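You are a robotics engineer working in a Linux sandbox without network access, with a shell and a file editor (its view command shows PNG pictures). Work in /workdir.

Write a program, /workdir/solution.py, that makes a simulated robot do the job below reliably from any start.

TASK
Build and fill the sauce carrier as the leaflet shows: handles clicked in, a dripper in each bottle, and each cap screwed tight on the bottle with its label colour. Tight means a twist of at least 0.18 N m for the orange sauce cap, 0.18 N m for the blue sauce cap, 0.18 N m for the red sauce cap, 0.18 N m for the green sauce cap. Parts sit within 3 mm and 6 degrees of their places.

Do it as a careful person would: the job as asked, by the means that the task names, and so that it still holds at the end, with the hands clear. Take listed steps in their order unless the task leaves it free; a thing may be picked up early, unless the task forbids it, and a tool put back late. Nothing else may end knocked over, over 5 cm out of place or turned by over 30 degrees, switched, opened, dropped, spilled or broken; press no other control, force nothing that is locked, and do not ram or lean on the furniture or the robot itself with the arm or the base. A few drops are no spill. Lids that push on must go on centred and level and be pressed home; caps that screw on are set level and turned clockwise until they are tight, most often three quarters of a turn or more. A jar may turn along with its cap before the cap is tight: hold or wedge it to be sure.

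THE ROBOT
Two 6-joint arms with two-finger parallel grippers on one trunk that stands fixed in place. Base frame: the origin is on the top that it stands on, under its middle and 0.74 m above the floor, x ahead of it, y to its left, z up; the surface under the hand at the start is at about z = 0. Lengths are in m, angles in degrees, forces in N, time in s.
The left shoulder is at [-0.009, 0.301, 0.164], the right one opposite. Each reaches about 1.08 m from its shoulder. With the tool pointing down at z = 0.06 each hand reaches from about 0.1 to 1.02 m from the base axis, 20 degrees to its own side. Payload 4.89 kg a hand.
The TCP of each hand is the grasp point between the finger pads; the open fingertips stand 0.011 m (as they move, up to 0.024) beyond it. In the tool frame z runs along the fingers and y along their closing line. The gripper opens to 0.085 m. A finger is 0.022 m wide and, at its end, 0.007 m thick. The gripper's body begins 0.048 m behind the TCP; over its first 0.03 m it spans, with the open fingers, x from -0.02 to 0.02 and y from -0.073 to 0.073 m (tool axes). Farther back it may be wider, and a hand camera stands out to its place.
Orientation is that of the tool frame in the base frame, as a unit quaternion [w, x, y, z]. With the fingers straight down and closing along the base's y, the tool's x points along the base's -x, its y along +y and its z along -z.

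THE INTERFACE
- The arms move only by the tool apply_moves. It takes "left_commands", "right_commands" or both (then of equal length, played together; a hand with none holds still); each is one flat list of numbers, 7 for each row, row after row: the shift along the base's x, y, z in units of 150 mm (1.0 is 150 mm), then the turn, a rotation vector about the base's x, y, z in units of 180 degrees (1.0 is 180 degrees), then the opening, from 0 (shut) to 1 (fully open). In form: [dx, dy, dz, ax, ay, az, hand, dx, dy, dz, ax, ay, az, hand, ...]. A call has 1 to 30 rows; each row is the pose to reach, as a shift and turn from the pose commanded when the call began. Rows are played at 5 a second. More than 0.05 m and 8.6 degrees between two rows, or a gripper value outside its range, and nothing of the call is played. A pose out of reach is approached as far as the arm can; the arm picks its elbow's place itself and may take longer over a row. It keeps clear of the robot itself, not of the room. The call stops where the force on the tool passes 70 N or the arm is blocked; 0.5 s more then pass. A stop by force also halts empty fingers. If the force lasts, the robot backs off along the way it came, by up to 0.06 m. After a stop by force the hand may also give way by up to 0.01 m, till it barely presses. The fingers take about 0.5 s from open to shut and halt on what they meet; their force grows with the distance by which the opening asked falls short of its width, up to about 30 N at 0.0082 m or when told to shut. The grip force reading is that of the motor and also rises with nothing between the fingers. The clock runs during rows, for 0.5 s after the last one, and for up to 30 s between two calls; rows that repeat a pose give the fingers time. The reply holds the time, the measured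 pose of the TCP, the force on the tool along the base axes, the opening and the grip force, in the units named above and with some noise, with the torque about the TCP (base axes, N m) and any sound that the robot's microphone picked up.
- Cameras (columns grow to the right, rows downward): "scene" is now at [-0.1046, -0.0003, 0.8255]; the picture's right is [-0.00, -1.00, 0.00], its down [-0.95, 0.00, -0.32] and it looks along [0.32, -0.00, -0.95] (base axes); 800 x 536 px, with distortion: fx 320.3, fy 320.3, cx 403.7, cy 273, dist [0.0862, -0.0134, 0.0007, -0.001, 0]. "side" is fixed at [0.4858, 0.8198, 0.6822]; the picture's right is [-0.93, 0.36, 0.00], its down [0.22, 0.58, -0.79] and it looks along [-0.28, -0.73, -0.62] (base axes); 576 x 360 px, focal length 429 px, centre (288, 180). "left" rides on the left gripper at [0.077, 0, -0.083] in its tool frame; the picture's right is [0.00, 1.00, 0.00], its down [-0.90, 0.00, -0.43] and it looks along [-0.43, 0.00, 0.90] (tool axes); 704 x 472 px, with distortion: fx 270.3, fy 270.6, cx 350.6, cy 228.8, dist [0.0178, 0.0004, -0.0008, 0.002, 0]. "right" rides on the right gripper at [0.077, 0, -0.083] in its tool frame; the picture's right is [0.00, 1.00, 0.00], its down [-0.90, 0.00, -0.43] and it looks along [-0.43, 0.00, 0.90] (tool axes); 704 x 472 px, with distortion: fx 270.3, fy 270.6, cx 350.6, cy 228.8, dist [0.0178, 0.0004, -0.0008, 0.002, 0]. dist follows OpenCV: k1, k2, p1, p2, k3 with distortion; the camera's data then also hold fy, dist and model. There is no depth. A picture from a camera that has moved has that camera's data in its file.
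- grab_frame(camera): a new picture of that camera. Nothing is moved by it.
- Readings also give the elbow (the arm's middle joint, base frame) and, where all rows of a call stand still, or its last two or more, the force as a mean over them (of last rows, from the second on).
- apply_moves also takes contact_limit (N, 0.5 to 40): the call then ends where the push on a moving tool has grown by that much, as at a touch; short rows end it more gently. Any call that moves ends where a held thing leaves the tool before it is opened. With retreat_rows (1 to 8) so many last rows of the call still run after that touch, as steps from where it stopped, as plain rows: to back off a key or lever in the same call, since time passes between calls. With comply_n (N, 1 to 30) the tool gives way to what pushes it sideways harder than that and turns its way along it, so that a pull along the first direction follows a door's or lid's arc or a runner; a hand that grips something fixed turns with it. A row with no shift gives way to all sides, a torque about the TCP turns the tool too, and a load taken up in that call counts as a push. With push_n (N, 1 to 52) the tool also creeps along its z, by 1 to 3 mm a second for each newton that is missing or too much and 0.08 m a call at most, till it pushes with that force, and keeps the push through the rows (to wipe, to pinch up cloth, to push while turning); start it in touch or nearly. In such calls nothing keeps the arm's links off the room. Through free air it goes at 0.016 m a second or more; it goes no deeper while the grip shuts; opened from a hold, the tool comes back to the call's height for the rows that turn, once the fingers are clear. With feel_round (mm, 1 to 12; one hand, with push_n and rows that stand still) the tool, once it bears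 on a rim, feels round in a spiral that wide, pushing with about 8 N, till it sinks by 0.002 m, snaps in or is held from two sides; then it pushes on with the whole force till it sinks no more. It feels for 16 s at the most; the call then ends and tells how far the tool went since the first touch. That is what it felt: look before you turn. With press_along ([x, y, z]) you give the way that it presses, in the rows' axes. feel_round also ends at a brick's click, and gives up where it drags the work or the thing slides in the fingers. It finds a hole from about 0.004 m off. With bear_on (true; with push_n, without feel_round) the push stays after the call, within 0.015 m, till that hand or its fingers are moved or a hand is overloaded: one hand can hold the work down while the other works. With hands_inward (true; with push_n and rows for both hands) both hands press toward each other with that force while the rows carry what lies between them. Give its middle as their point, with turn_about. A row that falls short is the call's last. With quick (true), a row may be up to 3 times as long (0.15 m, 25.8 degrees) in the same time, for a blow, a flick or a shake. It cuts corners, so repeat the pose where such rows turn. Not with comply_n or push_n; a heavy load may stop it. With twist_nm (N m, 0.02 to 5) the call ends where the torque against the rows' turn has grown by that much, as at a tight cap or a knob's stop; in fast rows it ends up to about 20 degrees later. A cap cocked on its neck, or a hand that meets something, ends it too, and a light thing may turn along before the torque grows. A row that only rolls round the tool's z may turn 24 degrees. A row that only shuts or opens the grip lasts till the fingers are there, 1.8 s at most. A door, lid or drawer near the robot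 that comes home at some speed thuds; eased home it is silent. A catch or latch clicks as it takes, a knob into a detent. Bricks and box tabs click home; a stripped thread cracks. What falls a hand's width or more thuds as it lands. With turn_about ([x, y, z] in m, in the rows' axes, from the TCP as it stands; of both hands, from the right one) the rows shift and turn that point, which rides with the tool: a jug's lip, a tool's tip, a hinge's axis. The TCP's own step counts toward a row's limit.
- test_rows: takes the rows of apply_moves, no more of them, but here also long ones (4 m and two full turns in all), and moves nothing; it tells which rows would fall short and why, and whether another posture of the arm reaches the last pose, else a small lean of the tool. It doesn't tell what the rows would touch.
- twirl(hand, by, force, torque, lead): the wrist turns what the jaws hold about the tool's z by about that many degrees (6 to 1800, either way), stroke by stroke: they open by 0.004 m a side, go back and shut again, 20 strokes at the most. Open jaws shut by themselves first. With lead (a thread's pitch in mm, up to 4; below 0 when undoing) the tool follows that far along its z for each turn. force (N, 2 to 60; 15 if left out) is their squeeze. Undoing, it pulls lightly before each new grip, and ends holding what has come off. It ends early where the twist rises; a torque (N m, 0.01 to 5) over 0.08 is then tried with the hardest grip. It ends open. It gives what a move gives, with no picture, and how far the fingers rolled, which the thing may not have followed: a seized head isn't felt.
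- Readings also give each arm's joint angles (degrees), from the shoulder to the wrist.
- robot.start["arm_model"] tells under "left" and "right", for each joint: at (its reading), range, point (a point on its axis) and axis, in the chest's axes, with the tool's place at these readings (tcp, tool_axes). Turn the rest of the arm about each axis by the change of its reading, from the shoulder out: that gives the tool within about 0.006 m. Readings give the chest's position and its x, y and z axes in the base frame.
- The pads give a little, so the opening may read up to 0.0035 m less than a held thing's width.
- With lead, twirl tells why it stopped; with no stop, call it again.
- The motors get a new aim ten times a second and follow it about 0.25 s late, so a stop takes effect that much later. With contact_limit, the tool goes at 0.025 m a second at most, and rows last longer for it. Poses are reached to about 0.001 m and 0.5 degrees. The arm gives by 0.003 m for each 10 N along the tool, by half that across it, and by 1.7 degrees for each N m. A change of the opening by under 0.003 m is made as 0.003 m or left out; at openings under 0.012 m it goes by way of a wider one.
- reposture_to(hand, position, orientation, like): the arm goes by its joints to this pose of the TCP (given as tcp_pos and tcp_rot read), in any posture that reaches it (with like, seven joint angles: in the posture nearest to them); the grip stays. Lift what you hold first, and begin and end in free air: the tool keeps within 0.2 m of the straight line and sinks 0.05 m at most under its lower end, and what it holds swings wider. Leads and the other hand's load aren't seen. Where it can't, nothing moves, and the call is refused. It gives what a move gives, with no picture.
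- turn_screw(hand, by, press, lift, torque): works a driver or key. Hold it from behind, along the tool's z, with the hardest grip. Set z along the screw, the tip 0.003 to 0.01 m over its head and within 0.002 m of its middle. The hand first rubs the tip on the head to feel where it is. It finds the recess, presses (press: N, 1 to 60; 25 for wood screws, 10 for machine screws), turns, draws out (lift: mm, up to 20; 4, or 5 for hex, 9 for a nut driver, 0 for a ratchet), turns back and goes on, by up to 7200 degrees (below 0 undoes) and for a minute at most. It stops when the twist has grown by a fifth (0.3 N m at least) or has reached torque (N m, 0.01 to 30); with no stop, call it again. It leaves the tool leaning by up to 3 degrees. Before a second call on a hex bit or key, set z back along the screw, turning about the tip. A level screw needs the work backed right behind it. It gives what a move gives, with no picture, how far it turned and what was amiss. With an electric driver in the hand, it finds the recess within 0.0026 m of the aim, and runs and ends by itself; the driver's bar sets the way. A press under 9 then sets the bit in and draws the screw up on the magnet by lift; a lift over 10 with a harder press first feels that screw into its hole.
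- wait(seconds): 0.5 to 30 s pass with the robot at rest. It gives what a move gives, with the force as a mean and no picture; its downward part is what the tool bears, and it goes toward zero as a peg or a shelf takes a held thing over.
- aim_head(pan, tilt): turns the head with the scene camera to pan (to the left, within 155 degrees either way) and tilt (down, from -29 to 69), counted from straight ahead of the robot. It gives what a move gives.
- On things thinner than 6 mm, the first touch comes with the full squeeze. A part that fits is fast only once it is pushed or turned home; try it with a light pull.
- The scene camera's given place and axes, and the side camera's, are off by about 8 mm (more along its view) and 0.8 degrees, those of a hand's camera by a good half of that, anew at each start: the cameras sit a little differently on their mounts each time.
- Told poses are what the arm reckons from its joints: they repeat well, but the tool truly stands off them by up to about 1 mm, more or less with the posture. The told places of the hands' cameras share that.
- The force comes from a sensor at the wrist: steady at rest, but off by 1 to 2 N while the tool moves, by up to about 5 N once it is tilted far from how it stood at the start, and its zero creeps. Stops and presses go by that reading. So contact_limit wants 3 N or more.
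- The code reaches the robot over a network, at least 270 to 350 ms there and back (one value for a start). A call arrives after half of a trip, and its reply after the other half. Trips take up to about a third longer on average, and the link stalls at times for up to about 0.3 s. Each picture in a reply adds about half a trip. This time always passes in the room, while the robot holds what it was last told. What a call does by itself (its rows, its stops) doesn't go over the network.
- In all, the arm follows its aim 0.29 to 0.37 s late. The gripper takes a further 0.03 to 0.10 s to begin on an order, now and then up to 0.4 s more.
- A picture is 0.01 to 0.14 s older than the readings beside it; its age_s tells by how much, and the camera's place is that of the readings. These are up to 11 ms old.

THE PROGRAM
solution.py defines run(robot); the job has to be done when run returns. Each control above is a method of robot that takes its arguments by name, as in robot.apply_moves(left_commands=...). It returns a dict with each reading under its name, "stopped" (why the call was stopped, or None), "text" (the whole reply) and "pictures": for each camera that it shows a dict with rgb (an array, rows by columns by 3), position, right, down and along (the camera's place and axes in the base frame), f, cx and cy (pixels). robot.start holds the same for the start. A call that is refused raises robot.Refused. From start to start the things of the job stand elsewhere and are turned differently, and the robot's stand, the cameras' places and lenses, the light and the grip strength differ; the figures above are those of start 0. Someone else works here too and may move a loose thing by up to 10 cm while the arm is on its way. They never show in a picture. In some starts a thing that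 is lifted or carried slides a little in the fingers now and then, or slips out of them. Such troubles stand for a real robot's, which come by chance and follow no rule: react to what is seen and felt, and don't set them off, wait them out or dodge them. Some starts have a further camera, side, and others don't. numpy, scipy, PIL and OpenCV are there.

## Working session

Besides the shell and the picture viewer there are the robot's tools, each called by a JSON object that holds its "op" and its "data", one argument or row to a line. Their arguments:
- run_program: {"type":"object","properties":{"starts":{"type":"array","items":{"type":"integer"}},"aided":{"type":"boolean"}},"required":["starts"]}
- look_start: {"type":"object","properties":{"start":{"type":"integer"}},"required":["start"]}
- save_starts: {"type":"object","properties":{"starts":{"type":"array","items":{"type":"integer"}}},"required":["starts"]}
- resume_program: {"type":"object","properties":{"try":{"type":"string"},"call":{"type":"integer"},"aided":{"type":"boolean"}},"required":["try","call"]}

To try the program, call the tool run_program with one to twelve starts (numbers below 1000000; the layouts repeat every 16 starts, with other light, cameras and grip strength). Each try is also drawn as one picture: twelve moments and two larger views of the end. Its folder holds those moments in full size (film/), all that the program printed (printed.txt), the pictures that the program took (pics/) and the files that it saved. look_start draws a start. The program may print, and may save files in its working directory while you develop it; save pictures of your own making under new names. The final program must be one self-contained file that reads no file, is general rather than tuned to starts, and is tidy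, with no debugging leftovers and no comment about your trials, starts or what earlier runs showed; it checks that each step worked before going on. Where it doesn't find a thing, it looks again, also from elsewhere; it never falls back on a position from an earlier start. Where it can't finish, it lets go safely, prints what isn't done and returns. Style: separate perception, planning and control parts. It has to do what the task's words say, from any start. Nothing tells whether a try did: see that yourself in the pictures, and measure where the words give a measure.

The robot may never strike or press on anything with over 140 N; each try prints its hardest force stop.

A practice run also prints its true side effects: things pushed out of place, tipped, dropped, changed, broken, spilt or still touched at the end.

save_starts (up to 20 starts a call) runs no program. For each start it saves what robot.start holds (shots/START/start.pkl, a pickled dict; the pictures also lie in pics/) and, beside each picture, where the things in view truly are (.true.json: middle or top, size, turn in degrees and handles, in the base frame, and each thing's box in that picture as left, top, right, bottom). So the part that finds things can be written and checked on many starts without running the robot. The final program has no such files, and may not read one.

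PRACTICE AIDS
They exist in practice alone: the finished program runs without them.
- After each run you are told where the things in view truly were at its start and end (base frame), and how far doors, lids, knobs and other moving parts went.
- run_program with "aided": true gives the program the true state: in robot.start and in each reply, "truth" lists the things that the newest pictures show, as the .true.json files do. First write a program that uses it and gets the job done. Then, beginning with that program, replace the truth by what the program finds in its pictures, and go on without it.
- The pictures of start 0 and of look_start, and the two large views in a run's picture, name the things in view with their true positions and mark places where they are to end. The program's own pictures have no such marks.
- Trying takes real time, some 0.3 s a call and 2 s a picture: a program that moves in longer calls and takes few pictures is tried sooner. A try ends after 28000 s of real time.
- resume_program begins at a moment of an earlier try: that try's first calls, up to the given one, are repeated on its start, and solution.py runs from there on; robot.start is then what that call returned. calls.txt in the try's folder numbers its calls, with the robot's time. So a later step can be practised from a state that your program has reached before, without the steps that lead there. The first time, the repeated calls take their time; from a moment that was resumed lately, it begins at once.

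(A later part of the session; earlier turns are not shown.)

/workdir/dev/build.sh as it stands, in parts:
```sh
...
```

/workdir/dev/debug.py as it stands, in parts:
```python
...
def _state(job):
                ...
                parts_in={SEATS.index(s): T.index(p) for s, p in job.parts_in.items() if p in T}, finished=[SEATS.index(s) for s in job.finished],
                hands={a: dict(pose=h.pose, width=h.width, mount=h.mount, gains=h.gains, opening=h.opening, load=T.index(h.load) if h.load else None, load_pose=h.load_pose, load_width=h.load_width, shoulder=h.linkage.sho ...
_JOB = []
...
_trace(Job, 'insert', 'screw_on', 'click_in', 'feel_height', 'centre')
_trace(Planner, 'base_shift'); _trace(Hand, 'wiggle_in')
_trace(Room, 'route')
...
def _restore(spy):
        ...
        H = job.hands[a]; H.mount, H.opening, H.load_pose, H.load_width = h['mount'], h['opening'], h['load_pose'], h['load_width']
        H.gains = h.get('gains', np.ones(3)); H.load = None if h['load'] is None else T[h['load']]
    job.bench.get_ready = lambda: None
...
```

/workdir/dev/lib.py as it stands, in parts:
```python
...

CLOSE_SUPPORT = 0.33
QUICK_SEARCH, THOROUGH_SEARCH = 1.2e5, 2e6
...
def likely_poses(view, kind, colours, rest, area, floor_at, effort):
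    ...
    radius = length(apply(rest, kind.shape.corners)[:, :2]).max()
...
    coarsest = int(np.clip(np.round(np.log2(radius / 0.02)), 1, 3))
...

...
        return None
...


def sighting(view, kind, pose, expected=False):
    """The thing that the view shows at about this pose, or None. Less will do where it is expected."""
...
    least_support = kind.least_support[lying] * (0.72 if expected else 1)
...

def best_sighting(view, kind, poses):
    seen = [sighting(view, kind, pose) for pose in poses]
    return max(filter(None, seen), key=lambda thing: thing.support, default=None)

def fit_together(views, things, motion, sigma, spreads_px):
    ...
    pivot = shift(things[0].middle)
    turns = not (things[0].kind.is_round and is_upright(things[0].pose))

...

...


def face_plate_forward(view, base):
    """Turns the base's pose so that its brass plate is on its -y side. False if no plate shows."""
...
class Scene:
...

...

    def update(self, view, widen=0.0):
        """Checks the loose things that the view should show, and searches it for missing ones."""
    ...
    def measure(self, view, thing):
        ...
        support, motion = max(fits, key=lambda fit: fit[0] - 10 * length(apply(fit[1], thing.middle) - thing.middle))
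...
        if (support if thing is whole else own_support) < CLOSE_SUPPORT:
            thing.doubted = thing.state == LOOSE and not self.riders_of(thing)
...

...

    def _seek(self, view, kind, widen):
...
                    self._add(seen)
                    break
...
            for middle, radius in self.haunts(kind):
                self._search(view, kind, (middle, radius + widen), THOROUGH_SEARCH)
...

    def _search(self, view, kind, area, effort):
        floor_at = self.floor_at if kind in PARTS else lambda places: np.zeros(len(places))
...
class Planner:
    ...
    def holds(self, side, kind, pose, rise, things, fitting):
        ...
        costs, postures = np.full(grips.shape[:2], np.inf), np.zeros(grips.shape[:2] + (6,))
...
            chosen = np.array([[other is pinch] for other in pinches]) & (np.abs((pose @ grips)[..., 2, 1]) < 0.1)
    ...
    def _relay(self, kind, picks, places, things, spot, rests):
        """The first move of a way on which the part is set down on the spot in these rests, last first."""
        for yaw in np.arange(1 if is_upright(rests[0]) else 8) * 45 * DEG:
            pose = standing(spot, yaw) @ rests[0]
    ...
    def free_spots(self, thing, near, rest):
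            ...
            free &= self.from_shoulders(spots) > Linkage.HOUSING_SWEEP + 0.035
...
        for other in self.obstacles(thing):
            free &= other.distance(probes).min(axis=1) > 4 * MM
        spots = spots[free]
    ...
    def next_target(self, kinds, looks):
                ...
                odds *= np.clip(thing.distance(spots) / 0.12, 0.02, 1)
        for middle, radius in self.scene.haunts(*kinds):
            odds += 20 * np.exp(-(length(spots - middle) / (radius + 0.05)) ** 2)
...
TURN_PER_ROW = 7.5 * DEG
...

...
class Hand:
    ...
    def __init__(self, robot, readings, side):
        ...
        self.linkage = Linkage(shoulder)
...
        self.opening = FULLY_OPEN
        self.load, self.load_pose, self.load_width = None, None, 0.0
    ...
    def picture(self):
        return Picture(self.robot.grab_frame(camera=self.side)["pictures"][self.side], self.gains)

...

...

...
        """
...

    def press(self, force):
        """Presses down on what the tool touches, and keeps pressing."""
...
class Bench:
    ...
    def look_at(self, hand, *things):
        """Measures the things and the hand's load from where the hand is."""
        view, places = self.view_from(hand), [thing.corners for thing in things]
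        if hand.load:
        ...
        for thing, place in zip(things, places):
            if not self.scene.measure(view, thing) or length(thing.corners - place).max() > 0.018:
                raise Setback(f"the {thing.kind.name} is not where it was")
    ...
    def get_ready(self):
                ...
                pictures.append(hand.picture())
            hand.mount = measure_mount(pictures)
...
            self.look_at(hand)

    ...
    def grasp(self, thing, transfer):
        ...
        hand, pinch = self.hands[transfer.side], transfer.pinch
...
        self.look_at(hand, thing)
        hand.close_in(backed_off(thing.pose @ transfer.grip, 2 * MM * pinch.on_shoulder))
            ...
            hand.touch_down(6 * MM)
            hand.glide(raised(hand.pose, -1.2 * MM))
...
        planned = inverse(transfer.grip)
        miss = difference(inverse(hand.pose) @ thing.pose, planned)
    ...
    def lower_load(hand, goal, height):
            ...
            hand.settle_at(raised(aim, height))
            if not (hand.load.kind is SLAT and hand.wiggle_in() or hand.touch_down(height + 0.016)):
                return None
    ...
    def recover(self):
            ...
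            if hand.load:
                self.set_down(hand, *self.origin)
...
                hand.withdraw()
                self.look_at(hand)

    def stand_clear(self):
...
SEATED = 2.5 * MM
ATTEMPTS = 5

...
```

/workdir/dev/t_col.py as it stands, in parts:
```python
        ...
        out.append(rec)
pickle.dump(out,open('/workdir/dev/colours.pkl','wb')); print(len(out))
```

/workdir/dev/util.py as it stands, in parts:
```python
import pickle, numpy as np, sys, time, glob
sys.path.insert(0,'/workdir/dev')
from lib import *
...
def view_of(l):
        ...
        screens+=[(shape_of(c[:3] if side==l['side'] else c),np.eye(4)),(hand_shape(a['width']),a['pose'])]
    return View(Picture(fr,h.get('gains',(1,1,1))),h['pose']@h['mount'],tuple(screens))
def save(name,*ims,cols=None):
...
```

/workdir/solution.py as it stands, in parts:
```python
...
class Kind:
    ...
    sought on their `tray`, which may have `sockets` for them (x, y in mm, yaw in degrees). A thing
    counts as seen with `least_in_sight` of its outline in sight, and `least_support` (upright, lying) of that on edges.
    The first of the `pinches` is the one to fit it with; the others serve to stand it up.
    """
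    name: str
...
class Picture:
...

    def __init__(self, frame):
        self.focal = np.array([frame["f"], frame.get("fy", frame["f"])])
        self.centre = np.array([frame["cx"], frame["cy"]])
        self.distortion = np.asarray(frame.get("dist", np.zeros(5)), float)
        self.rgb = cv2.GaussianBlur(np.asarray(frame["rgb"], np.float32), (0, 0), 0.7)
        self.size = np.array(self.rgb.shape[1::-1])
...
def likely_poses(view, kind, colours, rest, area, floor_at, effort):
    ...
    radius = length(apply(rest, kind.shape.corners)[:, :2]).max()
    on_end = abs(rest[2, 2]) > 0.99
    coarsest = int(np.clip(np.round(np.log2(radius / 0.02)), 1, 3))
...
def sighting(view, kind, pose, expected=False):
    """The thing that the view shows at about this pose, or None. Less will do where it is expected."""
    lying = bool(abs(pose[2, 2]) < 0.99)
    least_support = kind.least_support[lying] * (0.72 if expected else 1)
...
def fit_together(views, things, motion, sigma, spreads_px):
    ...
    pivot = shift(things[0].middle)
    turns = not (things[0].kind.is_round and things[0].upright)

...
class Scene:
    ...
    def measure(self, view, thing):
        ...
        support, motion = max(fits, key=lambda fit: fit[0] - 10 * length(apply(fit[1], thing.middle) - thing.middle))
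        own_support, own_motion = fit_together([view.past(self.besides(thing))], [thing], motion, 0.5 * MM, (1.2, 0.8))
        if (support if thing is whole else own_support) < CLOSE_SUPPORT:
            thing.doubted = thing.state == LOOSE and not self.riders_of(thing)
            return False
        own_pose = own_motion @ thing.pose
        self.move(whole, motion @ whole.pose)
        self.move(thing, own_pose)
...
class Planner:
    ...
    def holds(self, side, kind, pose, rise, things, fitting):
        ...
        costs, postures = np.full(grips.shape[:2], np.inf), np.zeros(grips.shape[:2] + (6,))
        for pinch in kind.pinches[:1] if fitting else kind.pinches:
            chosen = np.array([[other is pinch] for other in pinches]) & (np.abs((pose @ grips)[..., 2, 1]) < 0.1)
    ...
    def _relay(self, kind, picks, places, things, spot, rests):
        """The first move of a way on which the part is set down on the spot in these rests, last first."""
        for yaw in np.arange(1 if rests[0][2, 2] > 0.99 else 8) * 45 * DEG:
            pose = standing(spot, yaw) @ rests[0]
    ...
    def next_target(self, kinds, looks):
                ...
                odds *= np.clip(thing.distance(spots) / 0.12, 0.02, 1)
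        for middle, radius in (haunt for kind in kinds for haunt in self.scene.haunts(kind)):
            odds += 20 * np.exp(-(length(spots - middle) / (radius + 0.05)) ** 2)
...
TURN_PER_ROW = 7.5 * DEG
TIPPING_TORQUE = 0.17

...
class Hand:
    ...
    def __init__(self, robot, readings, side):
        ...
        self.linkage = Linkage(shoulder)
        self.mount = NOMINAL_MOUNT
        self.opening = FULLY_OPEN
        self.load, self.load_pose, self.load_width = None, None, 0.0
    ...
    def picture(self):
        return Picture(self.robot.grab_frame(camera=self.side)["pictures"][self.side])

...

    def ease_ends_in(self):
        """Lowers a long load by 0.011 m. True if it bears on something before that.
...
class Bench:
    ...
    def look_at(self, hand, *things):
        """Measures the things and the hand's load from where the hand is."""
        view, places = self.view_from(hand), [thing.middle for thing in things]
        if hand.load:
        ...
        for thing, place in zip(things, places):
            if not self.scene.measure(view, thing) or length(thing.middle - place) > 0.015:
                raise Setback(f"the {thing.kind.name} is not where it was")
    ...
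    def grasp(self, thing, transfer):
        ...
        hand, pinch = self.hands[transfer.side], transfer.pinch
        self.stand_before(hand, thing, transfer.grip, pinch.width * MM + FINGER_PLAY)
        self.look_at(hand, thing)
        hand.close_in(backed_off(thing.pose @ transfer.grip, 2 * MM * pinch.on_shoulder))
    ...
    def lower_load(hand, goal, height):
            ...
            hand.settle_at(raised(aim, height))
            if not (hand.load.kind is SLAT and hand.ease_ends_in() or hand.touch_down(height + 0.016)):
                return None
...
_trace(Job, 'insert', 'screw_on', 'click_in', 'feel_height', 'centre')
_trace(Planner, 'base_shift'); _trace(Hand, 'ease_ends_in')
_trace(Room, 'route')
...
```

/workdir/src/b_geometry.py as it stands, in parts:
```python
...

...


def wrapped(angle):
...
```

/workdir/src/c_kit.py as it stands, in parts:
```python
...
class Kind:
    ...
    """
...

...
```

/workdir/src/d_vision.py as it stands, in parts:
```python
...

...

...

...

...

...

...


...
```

```bash
cd /workdir; cat > /tmp/e.py <<'EOF'
import sys; sys.path.insert(0,'/workdir/dev')
from sub import *
# white balance
sub('d','''    def __init__(self, frame):
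''','''    def __init__(self, frame, gains=(1, 1, 1)):
''')
sub('d','''cv2.GaussianBlur(np.asarray(frame["rgb"], np.float32), (0, 0), 0.7)''','''cv2.GaussianBlur(np.float32(np.multiply(frame["rgb"], gains)), (0, 0), 0.7)''')
open('/workdir/src/d_vision.py','a').write('''

def tint_of(view, points):
    """The logarithms of red over green and of green over blue at these points."""
    levels = np.log(sample(view.picture.rgb, view.project(points)) + 10)
    return np.median(-np.diff(levels, axis=1), axis=0)


def measure_gains(pictures, mount):
    """The gains of red, green and blue that take out the colour cast which the open fingers show."""
    pads = grid(np.linspace(-8, 8, 5), (-42.6, 42.6), np.linspace(-21, 7, 8)) * MM
    cast = np.mean([tint_of(View(picture, mount), pads) for picture in pictures], axis=0) - PAD_TINT
    return np.exp([-cast[0], 0, cast[1]]) ** 0.8
''')
sub('d','''# Ranges of hue''','''PAD_TINT = (0.145, 0.155)

# Ranges of hue''')
between('e','def tint_of','def sighting','''def right_way_round(view, kind, pose):
    """Whether the end that faces the camera has a dark hole just if it should. None if that can't be seen."""
    ends = apply(pose, [0 * Z, kind.shape.bounds.high * Z])
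    nearer = np.argmin(length(ends - view.eye))
    sight = view.eye - ends[nearer]
    if abs(unit(sight) @ pose[:3, 2]) < 0.3 or length(sight) > 0.85 * kind.sight:
        return None
    end_with_hole, rim = kind.hole
    across = unit(np.cross(pose[:3, 2], sight))
    middles = ends[nearer] + grid(*[np.linspace(-MM, MM, 5)] * 2) @ [across, np.cross(across, unit(sight))]
    left, middle, right = (sample(view.picture.rgb, view.project(middles + side * rim * MM * across)).mean(axis=1)
                           for side in (-1, 0, 1))
    return bool(np.any(middle < 0.86 * np.minimum(left, right)) == (nearer == end_with_hole))


''')
sub('e','lying = bool(abs(pose[2, 2]) < 0.99)','lying = not is_upright(pose)')
sub('e','''        return None
    return Thing(kind, pose, (tint_of''','''        return None
    if lying and kind.hole and right_way_round(view, kind, pose) not in ((True, None) if expected else (True,)):
        return None
    return Thing(kind, pose, (tint_of''')
sub('e','''def best_sighting(view, kind, poses):
    seen = [sighting(view, kind, pose) for pose in poses]
''','''def best_sighting(view, kind, poses):
    seen = [sighting(view, kind, pose) for pose in poses]
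''')
sub('e','on_end = abs(rest[2, 2]) > 0.99','on_end = is_upright(rest)')
sub('e','things[0].kind.is_round and things[0].upright','things[0].kind.is_round and is_upright(things[0].pose)')
sub('c','''    @property
    def upright(self):
        return self.pose[2, 2] > 0.99

''','')
sub('b','def wrapped(angle):','''def is_upright(pose):
    return pose[2, 2] > 0.97


def wrapped(angle):''')
sub('g','1 if rests[0][2, 2] > 0.99 else 8','1 if is_upright(rests[0]) else 8')
sub('c','''    counts as seen with `least_in_sight` of its outline in sight, and `least_support` (upright, lying) of that on edges.
    The first of the `pinches` is the one to fit it with; the others serve to stand it up.
''','''    counts as seen with `least_in_sight` of its outline in sight, and `least_support` (upright, lying)
    of that on edges. Where its ends are alike in outline, `hole` tells which has a dark hole (0 below,
    1 above) and the radius of the rim round it (mm). The first of the `pinches` is the one to fit it
    with; the others serve to stand it up.
''')
sub('c','''    least_support: tuple = ()
''','''    least_support: tuple = ()
    hole: tuple = ()
''')
sub('c','least_support=(0.36, 0.42),','least_support=(0.36, 0.42), hole=(1, 4),')
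# leaning in sockets
sub('e','''def face_plate_forward''','''def stances(pose, carrier):
    """The poses that a thing may have about here: in a tray's socket it can lean to either side."""
    if carrier is None or carrier.kind not in TRAYS:
        return [pose]
    leans = turn(np.outer([0, SOCKET_LEAN, -SOCKET_LEAN], carrier.pose[:3, 1]))
    return shift(apply(pose, 7 * MM * Z)) @ leans @ standing(-7 * MM * Z, yaw_of(pose))


def face_plate_forward''')
sub('c','''TRAY_FLOOR = 4 * MM
''','''TRAY_FLOOR = 4 * MM
SOCKET_LEAN = 9 * DEG
''')
sub('e','''        own_support, own_motion = fit_together([view.past(self.besides(thing))], [thing], motion, 0.5 * MM, (1.2, 0.8))
        if (support''','''        own_support, own_pose = self._fit_alone(view, thing, motion)
        if (support''')
sub('e','''        own_pose = own_motion @ thing.pose
''','')
sub('e','''    def _seek(self, view, kind, widen):
        for socket in self.sockets_for(kind):
            seen = sighting(view.past(self.besides()), kind, socket, expected=True)
            if seen and length(seen.pose[:3, 3] - socket[:3, 3]) < 5 * MM:
                seen.pose, seen.carrier = socket, self.all_of(kind.tray)[0]
                self._add(seen)
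        if widen or not kind.sockets or any(thing.doubted for thing in self.all_of(kind)):
''','''    def _fit_alone(self, view, thing, motion):
        """The support and the pose of a thing in its likeliest stance, after about this motion."""
        view, fits = view.past(self.besides(thing)), []
        for leaning, stance in enumerate(stances(thing.pose, thing.carrier)):
            sigma, spreads = (MM, (2, 1.2, 0.8)) if leaning else (0.5 * MM, (1.2, 0.8))
            support, own_motion = fit_together([view], [Thing(thing.kind, stance)], motion, sigma, spreads)
            fits.append((support - 0.08 * bool(leaning), own_motion @ stance))
        return max(fits, key=lambda fit: fit[0])

    def _seek(self, view, kind, widen):
        lost = any(thing.doubted for thing in self.all_of(kind))
        for socket, tray in itertools.product(self.sockets_for(kind), self.all_of(kind.tray)):
            for stance in stances(socket, tray) if lost else [socket]:
                seen = sighting(view.past(self.besides()), kind, stance, expected=True)
                if seen and length(seen.pose[:3, 3] - stance[:3, 3]) < 5 * MM:
                    seen.pose, seen.carrier = socket, tray
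                    self._add(seen)
                    break
        if widen or lost or not kind.sockets:
''')
sub('h','''        self.mount = NOMINAL_MOUNT
''','''        self.mount, self.gains = NOMINAL_MOUNT, np.ones(3)
''')
sub('h','["pictures"][self.side])','["pictures"][self.side], self.gains)')
sub('i','''            hand.mount = measure_mount(pictures)
''','''            hand.mount = measure_mount(pictures)
            hand.gains = measure_gains(pictures, hand.mount)
''')
sub('i','[thing.middle for thing in things]','[thing.corners for thing in things]')
sub('i','length(thing.middle - place) > 0.015','length(thing.corners - place).max() > 0.018')
sub('i','''        self.stand_before(hand, thing, transfer.grip, pinch.width * MM + FINGER_PLAY)
''','''        self.stand_before(hand, thing, transfer.grip, max(pinch.width * MM, 0.012) + FINGER_PLAY)
''')
sub('i','''            hand.glide(raised(hand.pose, -1.2 * MM))
''','''            hand.glide(raised(hand.pose, -1.2 * MM))
            hand.set_opening(pinch.width * MM)
''')
sub('i','''                self.set_down(hand, *self.origin)
            hand.withdraw()
''','''                self.set_down(hand, *self.origin)
            if hand.among_things:
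                hand.withdraw()
                self.look_at(hand)
''')
# pinches, spots
sub('g','for pinch in kind.pinches[:1] if fitting else kind.pinches:','for pinch in kind.pinches[not is_upright(pose):1 if fitting else None]:')
sub('g','''        for other in self.obstacles(thing):
            free &= other''','''        for middle, radius in self.scene.haunts(*self.scene.missing(*PARTS)):
            free &= length(spots - middle) > radius
        for other in self.obstacles(thing):
            free &= other''')
sub('g','in (haunt for kind in kinds for haunt in self.scene.haunts(kind)):','in self.scene.haunts(*kinds):')
between('e','    def haunts','    def update','''    def haunts(self, *kinds):
        """The areas (middle, radius) where missing things of these kinds are most likely."""
        return ([(thing.middle * [1, 1, 0], 0.13) for thing in self.all_of(*kinds) if thing.doubted]
                + [(tray.middle, 0.16) for tray in self.all_of(*(kind.tray for kind in kinds))])

''')
# helix
between('h','    def ease_ends_in','    def press(','''    def wiggle_in(self):
        """Lowers a long load by 0.008 m in small circles, in which each of its ends finds its groove.

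        True if it still bears on something. An end that bears alone tips the load between the
        pads under a small force, but its torque shows.
        """
        start, force, torque = self.pose, self.read("force"), self.read("ft_torque")
        shares = np.linspace(0, 1, 31)[1:, None]
        circles = 1.7 * MM * np.sin(np.pi * shares) ** 0.4 * np.resize(circle(8), (30, 3))
        touched = self.send(np.c_[circles - 8 * MM * shares * Z, np.zeros((30, 3))], contact_limit=10)
        bearing = (self.read("force") - force)[2] / TIPPING_FORCE
        tipping = abs((self.read("ft_torque") - torque) @ start[:3, 1]) / TIPPING_TORQUE
        return touched or (bearing > 0.5 and tipping > 0.5 and bearing + tipping > 1.3)

''')
sub('h','TIPPING_TORQUE = 0.17','TIPPING_FORCE, TIPPING_TORQUE = 2.5, 0.2')
sub('i','hand.ease_ends_in()','hand.wiggle_in()')
sub('/workdir/dev/debug.py',"'ease_ends_in'","'wiggle_in'")
sub('/workdir/dev/debug.py',"mount=h.mount, ","mount=h.mount, gains=h.gains, ")
sub('/workdir/dev/debug.py',"        H.load = None if","        H.gains = h.get('gains', np.ones(3)); H.load = None if")
sub('/workdir/dev/util.py',"View(Picture(fr),h['pose']","View(Picture(fr,h.get('gains',(1,1,1))),h['pose']")
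EOF
python /tmp/e.py && dev/build.sh
cat > /tmp/f.py <<'EOF'
import sys; sys.path.insert(0,'/workdir/dev')
from util import *
import collections
D=pickle.load(open('/workdir/dev/colours.pkl','rb'))
G=collections.defaultdict(list)
for r in D: G[r['run'],r['side']].append(r)
t=lambda x: np.median(-np.diff(np.log(x+10),axis=1),axis=0)
pads={k:np.mean([t(r['pad']) for r in R if r['w']>.08][:2],0) for k,R in G.items()}
print('pad mean',np.mean(list(pads.values()),0).round(3),np.std(list(pads.values()),0))
for power in (0,.8):
    S=collections.defaultdict(list)
    for k,R in G.items():
        c=pads[k]-PAD_TINT; g=np.exp([-c[0],0,c[1]])**power
        for r in R:
            p70=np.percentile((r['small']*g).max(axis=2),70)
            for kn,s,x in r['items']:
                K=KN[kn]; col=K.colours[SAUCES.index(s)] if s else K.colours[0]
                h,sa,v=cv2.cvtColor(np.float32(x*g)[None],cv2.COLOR_RGB2HSV)[0].T; v=v/p70
                (h0,h1),(s0,s1),(v0,v1)=COLOUR_RANGES[col]
                ok=((h-h0)%360<=h1-h0)&(s0<=sa)&(sa<=s1)&(v0<=v)&(v<=v1)
                S[kn,col].append((ok.mean(),np.median((h+60)%360-60),np.median(sa),np.median(v),*t(x*g)))
    print('power',power)
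    for k,a in sorted(S.items()):
        a=np.array(a); q=lambda i:np.percentile(a[:,i],[3,50,97])
        print(k,len(a),f'fail{np.mean(a[:,0]<.55):.2f}','tint',np.median(a[:,4:],0),(np.diff(np.percentile(a[:,4:],[5,95],axis=0),axis=0)/2)[0],*( ('h',q(1).round(),'s',q(2),'v',q(3)) if power else ()))
EOF
python /tmp/f.py
```

```text
pad mean [0.12 0.14] [0.04 0.04]
power 0
('base', 'walnut') 132 fail0.05 tint [0.24 0.18] [0.08 0.11]
('blue tray', 'slate') 126 fail0.08 tint [-0.06 -0.05] [0.06 0.05]
('bottle', 'green') 116 fail0.00 tint [0.01 0.57] [0.06 0.24]
('bottle', 'orange') 115 fail0.00 tint [0.37 0.4 ] [0.1  0.12]
('bottle', 'red') 95 fail0.11 tint [0.84 0.46] [0.27 0.21]
('bottle', 'white') 105 fail0.04 tint [0.06 0.13] [0.07 0.06]
('cap', 'blue') 90 fail0.01 tint [-0.29 -0.32] [0.13 0.07]
('cap', 'green') 127 fail0.00 tint [-0.38  0.43] [0.15 0.16]
('cap', 'orange') 130 fail0.00 tint [0.47 0.57] [0.12 0.21]
('cap', 'red') 119 fail0.00 tint [1.   0.12] [0.24 0.07]
('divider', 'wood') 292 fail0.00 tint [0.24 0.35] [0.07 0.07]
('dripper', 'white') 7 fail0.00 tint [ 0.01 -0.  ] [0.02 0.04]
('handle', 'red') 226 fail0.00 tint [0.97 0.11] [0.15 0.06]
('slat', 'wood') 247 fail0.00 tint [0.37 0.5 ] [0.07 0.11]
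('white tray', 'white') 123 fail0.00 tint [0.03 0.09] [0.05 0.06]
power 0.8
('base', 'walnut') 132 fail0.04 tint [0.25 0.18] [0.05 0.1 ] h [21. 22. 28.] s [0.33 0.38 0.52] v [0.55 0.67 0.84]
('blue tray', 'slate') 126 fail0.02 tint [-0.05 -0.04] [0.03 0.03] h [200. 208. 215.] s [0.04 0.1  0.14] v [0.81 1.   1.17]
('bottle', 'green') 116 fail0.00 tint [0.03 0.58] [0.04 0.26] h [50. 56. 62.] s [0.38 0.49 0.66] v [0.59 0.72 0.86]
('bottle', 'orange') 115 fail0.00 tint [0.37 0.39] [0.12 0.12] h [24. 25. 31.] s [0.39 0.56 0.67] v [0.88 0.99 1.13]
('bottle', 'red') 95 fail0.09 tint [0.86 0.47] [0.3  0.22] h [10. 14. 25.] s [0.52 0.78 0.85] v [0.77 0.87 1.1 ]
('bottle', 'white') 105 fail0.03 tint [0.08 0.14] [0.04 0.04] h [33. 36. 40.] s [0.16 0.22 0.3 ] v [0.89 1.04 1.17]
('cap', 'blue') 90 fail0.00 tint [-0.29 -0.32] [0.11 0.07] h [214. 216. 218.] s [0.33 0.48 0.57] v [0.61 0.91 1.1 ]
('cap', 'green') 127 fail0.00 tint [-0.35  0.44] [0.14 0.15] h [104. 110. 117.] s [0.27 0.38 0.5 ] v [0.6  0.82 0.97]
('cap', 'orange') 130 fail0.00 tint [0.51 0.57] [0.12 0.2 ] h [22. 24. 30.] s [0.53 0.69 0.77] v [0.94 1.27 1.41]
('cap', 'red') 119 fail0.00 tint [1.   0.14] [0.24 0.06] h [3. 4. 5.] s [0.52 0.73 0.78] v [0.88 1.09 1.23]
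('divider', 'wood') 292 fail0.00 tint [0.24 0.36] [0.06 0.05] h [29. 32. 34.] s [0.4  0.48 0.56] v [0.75 0.99 1.39]
('dripper', 'white') 7 fail0.00 tint [0.06 0.08] [0.01 0.01] h [31. 32. 34.] s [0.12 0.14 0.15] v [1.21 1.29 1.34]
('handle', 'red') 226 fail0.00 tint [0.98 0.11] [0.15 0.05] h [3. 4. 5.] s [0.6  0.71 0.79] v [0.78 0.94 1.13]
('slat', 'wood') 247 fail0.00 tint [0.38 0.51] [0.06 0.1 ] h [26. 28. 29.] s [0.55 0.62 0.71] v [0.78 0.98 1.25]
('white tray', 'white') 123 fail0.00 tint [0.05 0.1 ] [0.05 0.04] h [ 35.  39. 111.] s [0.03 0.15 0.19] v [1.11 1.27 1.36]
```

```bash
cd /workdir; python - <<'EOF'
import sys; sys.path.insert(0,'/workdir/dev')
from sub import *
sub('d','PAD_TINT = (0.145, 0.155)','PAD_TINT = (0.11, 0.125)')
EOF
dev/build.sh; cat > dev/t_lean.py <<'EOF'
import sys,re; sys.path.insert(0,'/workdir/dev')
from util import *
for run in sys.argv[1:]:
    txt=open(f'/workdir/runs/{run}/log.txt').read(); out=[]
    for m in list(re.finditer(r'^(\d+) \d+   closeup \w+ < (slat|divider|handle) \[([^\]]*)\] .* loose',txt,re.M))[:9]:
        l=look(run,int(m[1])); v=view_of(l); sc=Scene(); sc.things=things_of(l); p=np.array(m[3].split(),float)*MM
        t=min(sc.all_of(KN[m[2]]),key=lambda t:length(t.pose[:3,3]-p))
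        sups=[]; import lib; f=lib.fit_together
        def g(*a):
            r=f(*a); sups.append(r[0]); return r
        lib.fit_together=g; ok=sc.measure(v,t); lib.fit_together=f
        tr=min(l['truth'],key=lambda x:length(np.array(x['centre'])-t.middle))
        out.append(f"{m[2][0]}{tr.get('tilt')}:"+'/'.join(f'{s*100:.0f}' for s in sups[5:])+('' if ok else ' NO')+(f" {((np.array(tr['centre'])-t.middle)*1000).round(1)}" if tr.get('tilt') or t.pose[2,2]<.999 else ''))
    print(run,' '.join(out))
EOF
(python dev/t_lean.py 020_start22 020_start21 020_start18 019_start23 019_start31 > /tmp/o1 &  python dev/t_lean.py 020_start17 020_start0 020_start29 020_start30 019_start16 >/tmp/o2; wait); cat /tmp/o1 /tmp/o2
```

```text
020_start22 s0:58/6/5 s0:57/4/4 d0:56/24/29 d0:61/20/12 d0:54/17/11 d9:15/40/11 NO [ 2.8 -1.5  0. ] d9:12/42/10 [-0.  -0.4  0.3] d9:16/37/9 NO [ 2.7 -2.5  0. ] d9:7/43/9 [-0.5 -0.7  0.3]
020_start21 s0:62/6/6 s0:57/7/8 d0:42/28/31 d0:67/23/18 d0:67/19/22 d0:57/23/20 h0:70/30/19 h0:58/30/23
020_start18 s0:61/4/4 s0:67/6/7 d0:62/18/11 d0:63/23/32 d0:48/20/14
019_start23 s0:43/16/13 s0:48/5/8 d0:53/29/30 d0:53/17/16 d0:47/30/36 d0:53/14/20 h0:64/26/22 h0:55/31/17
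019_start31 s0:58/4/5 s0:58/3/4 d0:58/8/6 d0:48/21/20 d0:55/16/23 h0:45/5/22 h0:49/17/20
020_start17 s0:63/4/7 s0:62/4/7 d0:56/26/32 d0:68/24/22 d0:57/22/15 d9:31/6/4 NO [  3.  -86.4   0. ] d9:8/43/29 [-0.1  0.2  0.3]
020_start0 s0:55/4/5 s0:64/5/5 d0:56/27/35 d0:68/18/11 d0:56/24/26 d0:46/23/16 h0:64/30/21 h0:70/26/23
020_start29 s0:61/14/17 s0:50/18/6 d0:47/26/31 d0:59/23/16 d0:57/19/22 h0:63/29/22 h0:57/20/19
020_start30 s0:63/8/8 s0:57/6/4 d0:65/12/7 d0:62/14/16 d0:53/18/9 h0:58/29/20 h0:57/29/22
019_start16 s0:56/17/15 s0:70/14/15 d0:49/20/29 d0:62/23/12 d0:54/19/15 h0:55/26/20 h0:68/31/25
```

```bash
cd /workdir; python - <<'EOF'
import sys; sys.path.insert(0,'/workdir/dev')
from sub import *
between('e','    def _fit_alone','    def _search','''    def _fit_alone(self, view, thing, motion):
        """The support and the pose of a thing in its likeliest stance, after about this motion."""
        view, fits = view.past(self.besides(thing)), []
        for leaning, stance in enumerate(stances(thing.pose, thing.carrier)):
            sigma, spreads, doubt = (MM, (2, 1.2, 0.8), 0.06) if leaning else (0.5 * MM, (1.2, 0.8), 0)
            support, own_motion = fit_together([view], [Thing(thing.kind, stance)], motion, sigma, spreads)
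            fits.append((support - doubt, support, own_motion @ stance))
        return max(fits, key=lambda fit: fit[0])[1:]

    def _seek(self, view, kind, widen):
        lost = [thing for thing in self.all_of(kind) if thing.doubted]
        for socket, tray in itertools.product(self.sockets_for(kind), self.all_of(kind.tray)):
            if any(length((thing.middle - socket[:3, 3])[:2]) < 0.04 for thing in lost):
                self._seek_in_socket(view, kind, stances(socket, tray), tray)
            elif len(self.all_of(kind)) < kind.count or widen:
                self._seek_in_socket(view, kind, [socket], tray)
        if widen or lost or not kind.sockets:
            for middle, radius in self.haunts(kind):
                self._search(view, kind, (middle, radius + widen), THOROUGH_SEARCH)
        if kind.tray is None:
            self._search(view, kind, (view.eye, kind.sight), THOROUGH_SEARCH if widen else QUICK_SEARCH)
        if not self.missing(*TRAYS) and not self.all_of(LEAFLET):
            corners = np.vstack([tray.corners for tray in self.all_of(*TRAYS)])
            behind_trays = [corners[:, 0].max() + 0.015, (corners[:, 1].min() + corners[:, 1].max()) / 2, 0]
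            self.things.append(Thing(LEAFLET, shift(behind_trays)))

    def _seek_in_socket(self, view, kind, poses, tray):
        for pose in poses:
            seen = sighting(view.past(self.besides()), kind, pose, expected=True)
            if seen and length(seen.pose[:3, 3] - pose[:3, 3]) < 5 * MM:
                seen.pose, seen.carrier = poses[0], tray
                self._add(seen)
                return

''')
sub('e','''        if (support if thing is whole else own_support) < CLOSE_SUPPORT:''','''        if support < CLOSE_SUPPORT if thing is whole else own_support < RIDER_SUPPORT:''')
sub('e','CLOSE_SUPPORT = 0.33','CLOSE_SUPPORT, RIDER_SUPPORT = 0.33, 0.29')
sub('i','ATTEMPTS = 5','ATTEMPTS = 8')
EOF
cat > /tmp/x_helix.py <<'EOF'
def _resume(spy):
    job = _restore(spy); b = job.bench; hand = next(h for h in job.hands.values() if h.load)
    seat = next(s for s in LEAFLET_STEPS[0] if s not in job.parts_in)
    for dx, dy, yaw in ((0,0,0),(0,1.5,0),(0,-1.5,0),(2.2,0,0),(-2.2,0,0),(0,0,.8),(0,0,-.8),(1.5,1,.4),(-1.5,-1,.4),(0,3.2,0),(0,0,0),(4.5,0,0),(0,0,0)):
        b.look_at(hand, job.base)
        goal = job.goal_of(seat)
        if goal[:3,0] @ hand.load.pose[:3,0] < 0: goal = goal @ turn(Z*np.pi)
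        _log(f'TRIAL {dx} {dy} {yaw}')
        ok = b.slide_in(hand, goal @ standing([dx*MM, dy*MM, 0], yaw*DEG), .06, .012, [0*Z])
        _log(f'RESULT {ok}')
        if ok: hand.glide(raised(hand.pose, .082), CAREFUL)
EOF
dev/resume.sh 020_start36 77 /tmp/x_helix.py
```

```text
(no output)
```

{"op": "resume_program", "data": {
  "try": "020_start36",
  "call": 77,
  "aided": true
}}

```text
start 36: the program ran to its end; ended at 499 s after 128 calls; force stops 0; side effects: carrier slat0 is still touched; picture: runs/021_start36/film.png
truly, at the start (base frame, m): sauce carrier base middle [0.237, 0.013, 0.036], turned 163.0 degrees; notched side slat middle [0.406, 0.3, 0.032], turned -90.0 degrees; notched side slat middle [0.348, 0.3, 0.032], turned -90.0 degrees; divider middle [0.286, 0.388, 0.032], turned -90.0 degrees; divider middle [0.286, 0.3, 0.032], turned -90.0 degrees; divider middle [0.286, 0.212, 0.032], turned -90.0 degrees; comeback sauce bottle middle [0.25, -0.36, 0.075], turned -90.0 degrees; white dripper middle [0.39, -0.179, 0.014], turned 52.0 degrees; ranch sauce bottle middle [0.39, -0.36, 0.075], turned -90.0 degrees; white dripper middle [0.301, -0.176, 0.015], turned -125.0 degrees; hot pepper sauce bottle middle [0.369, -0.212, 0.026], turned 108.0 degrees; white dripper middle [0.25, -0.21, 0.015], turned -90.0 degrees; green tomato sauce bottle middle [0.32, -0.36, 0.075], turned -90.0 degrees; white dripper middle [0.18, -0.21, 0.015], turned -90.0 degrees; wire carrier handle middle [0.206, 0.36, 0.041], turned 0.0 degrees; wire carrier handle middle [0.206, 0.24, 0.041], turned 0.0 degrees
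truly, at the end (base frame, m): sauce carrier base middle [0.243, 0.01, 0.036], turned 151.0 degrees; notched side slat middle [0.229, -0.017, 0.121], turned -29.0 degrees; notched side slat middle [0.258, 0.037, 0.04], turned -29.0 degrees; divider middle [0.286, 0.388, 0.032], turned -90.0 degrees; divider middle [0.286, 0.3, 0.032], turned -90.0 degrees; divider middle [0.286, 0.212, 0.032], turned -90.0 degrees; comeback sauce bottle middle [0.25, -0.36, 0.075], turned -90.0 degrees; white dripper middle [0.39, -0.179, 0.014], turned 52.0 degrees; ranch sauce bottle middle [0.39, -0.36, 0.075], turned -90.0 degrees; white dripper middle [0.301, -0.176, 0.015], turned -125.0 degrees; hot pepper sauce bottle middle [0.369, -0.212, 0.026], turned 108.0 degrees; white dripper middle [0.25, -0.21, 0.015], turned -90.0 degrees; green tomato sauce bottle middle [0.32, -0.36, 0.075], turned -90.0 degrees; white dripper middle [0.18, -0.21, 0.015], turned -90.0 degrees; wire carrier handle middle [0.206, 0.36, 0.041], turned 0.0 degrees; wire carrier handle middle [0.206, 0.24, 0.041], turned 0.0 degrees
calls 205 sim 499 cpu 15
```

```bash
cd /workdir; W=260 dev/lg.sh 021_start36 | grep "TRIAL\|RESULT\|n30 \|inhand\|wiggle_in ->\|lower_load ->\|closeup" | sed -e "s/{'stopped': 'stopped in row \([0-9]*\).*/STOP\1/; s/{'contact_limit': [0-9]*}/cl/; s/closeup True < base//; s/up1.00 loose> moved.*true-est/err/; s/ cpu.*//" | cut -d' ' -f3- | cut -c1-110 | tr '\n' ' ' | sed 's/TRIAL/\nTRIAL/g; s/  */ /g'
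```

```text
 inhand slat [0. 0. 0. 0. 0. 0.] sup0.73 true-est[-0.5 -0.2 -0.1] yaw-29.0 tilt0 [250.2 9.4 0. ] y150.6 err[-0.2 -0.4 -0. ] yaw151.0 tilt0 
TRIAL 0 0 0 mv r n30 cl p[234.4 -18. 124. ] w6.1 F[ 0.4 0.3 -0.2] T[-0.06 0.04 0. ] wiggle_in -> False lower_load -> 0.0042 RESULT True inhand slat [0.03 0.01 6. 0. 0. 0. ] sup0.75 true-est[-1.2 0. 1.6] yaw-29.0 tilt0 [249.3 9.2 0. ] y150.5 err[-0.3 -0.2 -0. ] yaw151.0 tilt0 
TRIAL 0 1.5 0 mv r n30 cl p[233.6 -18.5 130.3] w6.1 F[2.3 0.2 2.7] T[0.07 0.24 0. ] wiggle_in -> True lower_load -> 0.0561 RESULT False inhand slat [0. 0. 0. 0. 0. 0.] sup0.76 true-est[-0.7 0.7 2. ] yaw-29.0 tilt1 [249.2 8.7 0. ] y150.6 err[-0.2 0.3 -0. ] yaw151.0 tilt0 
TRIAL 0 -1.5 0 mv r n30 cl p[234.4 -17.1 128.9] w6.1 F[-0.1 0.3 0. ] T[-0.06 -0.01 0. ] wiggle_in -> False lower_load -> -0.0016 RESULT True inhand slat [0. 0. 0. 0. 0. 0.] sup0.73 true-est[-0.8 0.6 -0.8] yaw-29.0 tilt0 [249.5 9.5 0. ] y150.4 err[-0.5 0.5 -0. ] yaw151.0 tilt0 
TRIAL 2.2 0 0 mv r n30 cl p[232.7 -16.5 128.8] w6.1 F[1.4 0.6 0. ] T[-0.06 0.02 -0.04] wiggle_in -> False lower_load -> 0.0009 RESULT True inhand slat [0. 0. 0. 0. 0. 0.] sup0.73 true-est[-0.4 0.3 -1.1] yaw-30.0 tilt0 [247.5 10.9 0. ] y150.5 err[-0.5 0.1 -0. ] yaw150.0 tilt0 
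TRIAL -2.2 0 0 mv r n30 cl p[234.3 -17.3 129.8] w6.1 F[ 0.2 0.7 -0.6] T[-0.11 0.04 -0.01] wiggle_in -> False lower_load -> 0.0010 RESULT True inhand slat [0. 0. 0. 0. 0. 0.] sup0.72 true-est[-0.8 0.5 -0.9] yaw-29.0 tilt0 [248.8 9.3 0. ] y150.6 err[ 0.2 -0.3 -0. ] yaw151.0 tilt0 
TRIAL 0 0 0.8 mv r n30 cl p[233.9 -17.6 129.5] w6.1 F[ 0.6 1.2 -0.5] T[-0.12 0.07 -0.05] wiggle_in -> False lower_load -> 0.0008 RESULT True inhand slat [0. 0. 0. 0. 0. 0.] sup0.72 true-est[-0.4 -0.3 -0.8] yaw-29.0 tilt0 [247.7 9.4 0. ] y151.2 err[ 0.3 0.6 -0. ] yaw151.0 tilt0 
TRIAL 0 0 -0.8 mv r n30 cl p[232.6 -17.6 129.6] w6.1 F[0.4 1.3 0. ] T[0. 0.04 0.08] wiggle_in -> False lower_load -> 0.0010 RESULT True inhand slat [0. 0. 0. 0. 0. 0.] sup0.69 true-est[-0.7 -0.5 -0.8] yaw-29.0 tilt0 [247.8 9.5 0. ] y150.8 err[-0.8 -0.5 -0. ] yaw151.0 tilt0 
TRIAL 1.5 1 0.4 mv r n30 cl p[231.2 -17.2 129.9] w6.1 F[ 0. -0.4 -0.1] T[ 0. 0.05 -0.05] wiggle_in -> False lower_load -> 0.0009 RESULT True inhand slat [0. 0. 0. 0. 0. 0.] sup0.74 true-est[-0.1 0.3 -0.5] yaw-29.0 tilt0 [245.4 9.5 0. ] y151.0 err[-0.4 -0.5 -0. ] yaw151.0 tilt0 
TRIAL -1.5 -1 0.4 mv r n30 cl p[231.7 -17. 129.6] w6.1 F[0.4 0.1 0. ] T[-0.05 0.06 0. ] wiggle_in -> False lower_load -> 0.0009 RESULT True inhand slat [0. 0. 0. 0. 0. 0.] sup0.73 true-est[-0.5 0.1 -0.6] yaw-29.0 tilt0 [246.2 9.7 0. ] y151.1 err[-0.2 0.3 -0. ] yaw151.0 tilt0 
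TRIAL 0 3.2 0 mv r n30 cl p[230.7 -20.4 135. ] w6.1 F[-0.1 0.2 3.5] T[-0.1 0.01 -0.03] STOP18 wiggle_in -> True lower_load -> 0.0608 RESULT False inhand slat [0. 0. 0. 0. 0. 0.] sup0.74 true-est[-0.2 0.2 -1. ] yaw-29.0 tilt0 [246. 10. 0.] y151.2 err[-0. 0. -0.] yaw151.0 tilt0 
TRIAL 0 0 0 mv r n30 cl p[231. -16.9 128.5] w6.1 F[ 0.4 0.6 -0.6] T[-0.11 0.05 0.02] wiggle_in -> False lower_load -> 0.0010 RESULT True inhand slat [0. 0. 0. 0. 0. 0.] sup0.72 true-est[-0.1 0.1 -1.2] yaw-29.0 tilt0 [245.3 9.8 0. ] y151.2 err[-0.3 0.2 -0. ] yaw151.0 tilt0 
TRIAL 4.5 0 0 mv r n30 cl p[226.1 -15.3 129.6] w6.1 F[0.5 1.1 1.9] T[ 0.09 0.29 -0.07] wiggle_in -> True lower_load -> 0.0554 RESULT False inhand slat [0. 0. 0. 0. 0. 0.] sup0.79 true-est[-1.3 0. -1.2] yaw-29.0 tilt2 [246.3 9. 0. ] y151.4 err[-0.3 -0. -0. ] yaw151.0 tilt0 
TRIAL 0 0 0 mv r n30 cl p[231.7 -17.8 130. ] w6.1 F[3.2 0.3 0.8] T[-0.06 0.08 -0.1 ] wiggle_in -> False lower_load -> 0.0407 RESULT False 
```

```bash
cd /workdir; dev/build.sh; dev/build.sh debug; (python dev/t_plan.py 2 > /tmp/o1 2>&1 & python dev/t_plan.py 4 > /tmp/o2 2>&1; wait); cut -c1-150 /tmp/o1 | tail -32; cut -c1-150 /tmp/o2 | tail -16
```

```text
start 2 can finish True 3.0 
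   sl:L(22) sl:L(12) di:L(12) di:L(12) di:L(12) obo:L(12) bbo:L(12) rbo:L90>RELAY[0.08 0.08](22) rbo:L45>RELAY[0.25 0.13](21) rbo:L(22) gbo:L(12) odr:
start 4 can finish False 1.0 ('left', array([ 14.49,  -3.88,   0.  ,   0.  ,   0.  , -14.  ])) 34.5
   sl:L(12) sl:L(12) di:L(12) di:L(12) di:L(12) obo:R(12) bbo:R(12) rbo:R60>RELAY[ 0.25 -0.12](22) rbo:R(22) gbo:R(13) odr:R(22) bdr:R(12) rdr:R(12) !
```

```bash
cd /workdir; cut -c140-600 /tmp/o1; cut -c140-600 /tmp/o2; cat dev/t_plan.py
```

```text
:L(12) odr:L(22) bdr:L(22) rdr:R>RELAY[0.3  0.38](21) rdr:L(22) gdr:L35>RELAY[0.3  0.38](21) gdr:L(12) oca:L(12) bca:L(12) rca:L(12) gca:L15(22) ha:L(21) ha:L(13) 73

rdr:R(12) !!NO PLAN ['green dripper'] oca:R(12) bca:L30(22) rca:L(22) gca:L(12) ha:R(22) ha:R(22) 65
from util import *
Y0=[0,.15,.6,.15,0,.15,.55,.15,.25,.55,.5,.15,.35,.15,.15,.25]
def true_scene(s):
    S=Scene(); x0=0 if s in (0,2,4,10) else .05; y0=Y0[s]
    truth=json.load(open(f'/workdir/shots/{s}/pics/000_scene.true.json'))
    truth=truth if isinstance(truth,list) else truth['things']
    S.things=true_things(truth)+[Thing(LEAFLET,shift([.455+x0,y0,0])),Thing(BLUE_TRAY,shift([.285+x0,y0+.3,0])),Thing(WHITE_TRAY,shift([.285+x0,y0-.285,0]))]
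    for t in S.things:
        if getattr(t,'tilt',0)>5:
            yaw={0:134,2:-101,4:18}[s]*DEG
            t.pose=standing(np.r_[t.middle[:2],S.floor_at(t.middle[None])],yaw)@t.kind.resting_poses[1]
    bc={0:(.191,-.316,.004),2:(.18,.215,.004),3:(.225,-.17,.004),8:(.112,.017,0),9:(.217,.228,.004),14:(.141,-.137,0)}.get(s,(.14,y0-.33 if y0<.4 else 0.02,0))
    S.things.append(Thing(CAP,shift(bc),sauce='blue'))
    return S
if __name__=='__main__':
  for s in map(int,sys.argv[1:]):
    S=true_scene(s); L={'left':Linkage([.06,.42,.164]),'right':Linkage([.06,-.42,.164])}
    Q={k:np.array([0,.36,.42,0,0,0.]) for k in L}; P=Planner(S,L,Q.get); base=S.all_of(BASE)[0]; t00=time.time()
    ok=P.can_finish_on(base.pose); print('start',s,'can finish',ok,round(time.time()-t00,1),end=' ')
    if not ok:
        tr=P.base_shift(base); print(tr and (tr.side,difference(tr.goal,base.pose)/U),round(time.time()-t00,1),end='')
        if tr: base.pose=tr.goal
    print(); out=[]
    def go(side,pose,w,load=np.zeros((0,3))):
        Q[OTHER[side]]=P.parking(OTHER[side]); q=L[side].postures(pose[None])[0]
        r=P.room(side).route(Q[side],q,w,load); Q[side]=q; return 'X' if r is None else len(r)
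    for step in LEAFLET_STEPS:
        todo=P.in_order(step,base)
        while todo:
            t0=time.time()
            for seat,t in ((seat,t) for seat in todo for t in S.things if seat.takes(t)):
                goal=seat.pose_on(base.pose); tr=P.transfer(t,goal,seat.depth*MM+HOVER)
                if tr: break
            else: out.append(f'!!NO PLAN {[str(x) for x in todo]}'); break
            a=go(tr.side,backed_off(t.pose@tr.grip,STAND_OFF),tr.pinch.width*MM+FINGER_PLAY); Q[tr.side]=L[tr.side].postures(raised(t.pose@tr.grip,LIFT)[None])[0]
            t.state=HELD; direct=tr.goal is goal
            b=go(tr.side,raised(tr.goal@tr.spin@tr.grip,seat.depth*MM+HOVER if direct else LIFT),tr.pinch.width*MM,apply(inverse(tr.grip),t.kind.shape.corners[::max(1,len(t.kind.shape.corners)//50)]))
            t.pose=tr.goal@tr.spin; t.state=FITTED if direct else LOOSE; Q[tr.side]=L[tr.side].postures(backed_off(t.pose@tr.grip,STAND_OFF)[None])[0]
            if direct: todo.remove(seat)
            lean=np.arccos(np.clip(-tr.grip[2,2],-1,1))/DEG
            out.append(f"{seat.sauce[:1]}{seat.kind.name[:2]}:{tr.side[0].upper()}{'' if lean<1 else round(lean)}{'' if direct else '>RELAY'+str(tr.goal[:2,3])}({a}{b})")
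    print('  ',' '.join(out),round(time.time()-t00))
```

```bash
cd /workdir; cat > /tmp/g.py <<'EOF'
import sys; sys.path.insert(0,'/workdir/dev')
from util import *
l=look('020_start36',744); sc,P=planner_of(l); v=view_of(l)
sc.update(v)
d=[t for t in sc.all_of(DRIPPER) if t.state==LOOSE][0]; print(d.pose[:3,2],d.middle,d.doubted,d.support)
goal=LEAFLET_STEPS[3][3].pose_on(sc.all_of(BASE)[0].pose)
for i in range(4):
    t0=time.time(); tr=P.transfer(d,goal,.031)
    if not tr: print('none'); break
    print(tr.side,tr.pinch,np.arccos(-tr.grip[2,2])/DEG,tr.goal[:3,3],tr.goal[:3,2],tr.cost,time.time()-t0)
    if tr.goal is goal: break
    d.pose=tr.goal@tr.spin
EOF
python /tmp/g.py
```

```text
[-0.    0.94 -0.34] [ 0.39 -0.18  0.01] False 0.5352274886700625
right Pinch(point=(0, 0, 6), width=20.2, bite=3, leans=(90,), closing=(0, 1, 0), on_shoulder=False) 90.0 [ 0.19 -0.12  0.01] [0.94 0.   0.34] 1.9142236230267398 20.823009252548218
right Pinch(point=(0, 0, 10.7), width=20.2, bite=3, leans=(35, 60, 90, 120), closing=(0, 1, 0), on_shoulder=False) 35.0 [ 0.2  -0.07  0.  ] [0. 0. 1.] 2.7518516393822336 1.1624751091003418
right Pinch(point=(0, 0, 18), width=12.5, bite=6.2, leans=(0,), closing=(0, 1, 0), on_shoulder=True) 0.0 [0.17 0.05 0.14] [0. 0. 1.] 0.6808870612873922 0.6018383502960205
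```

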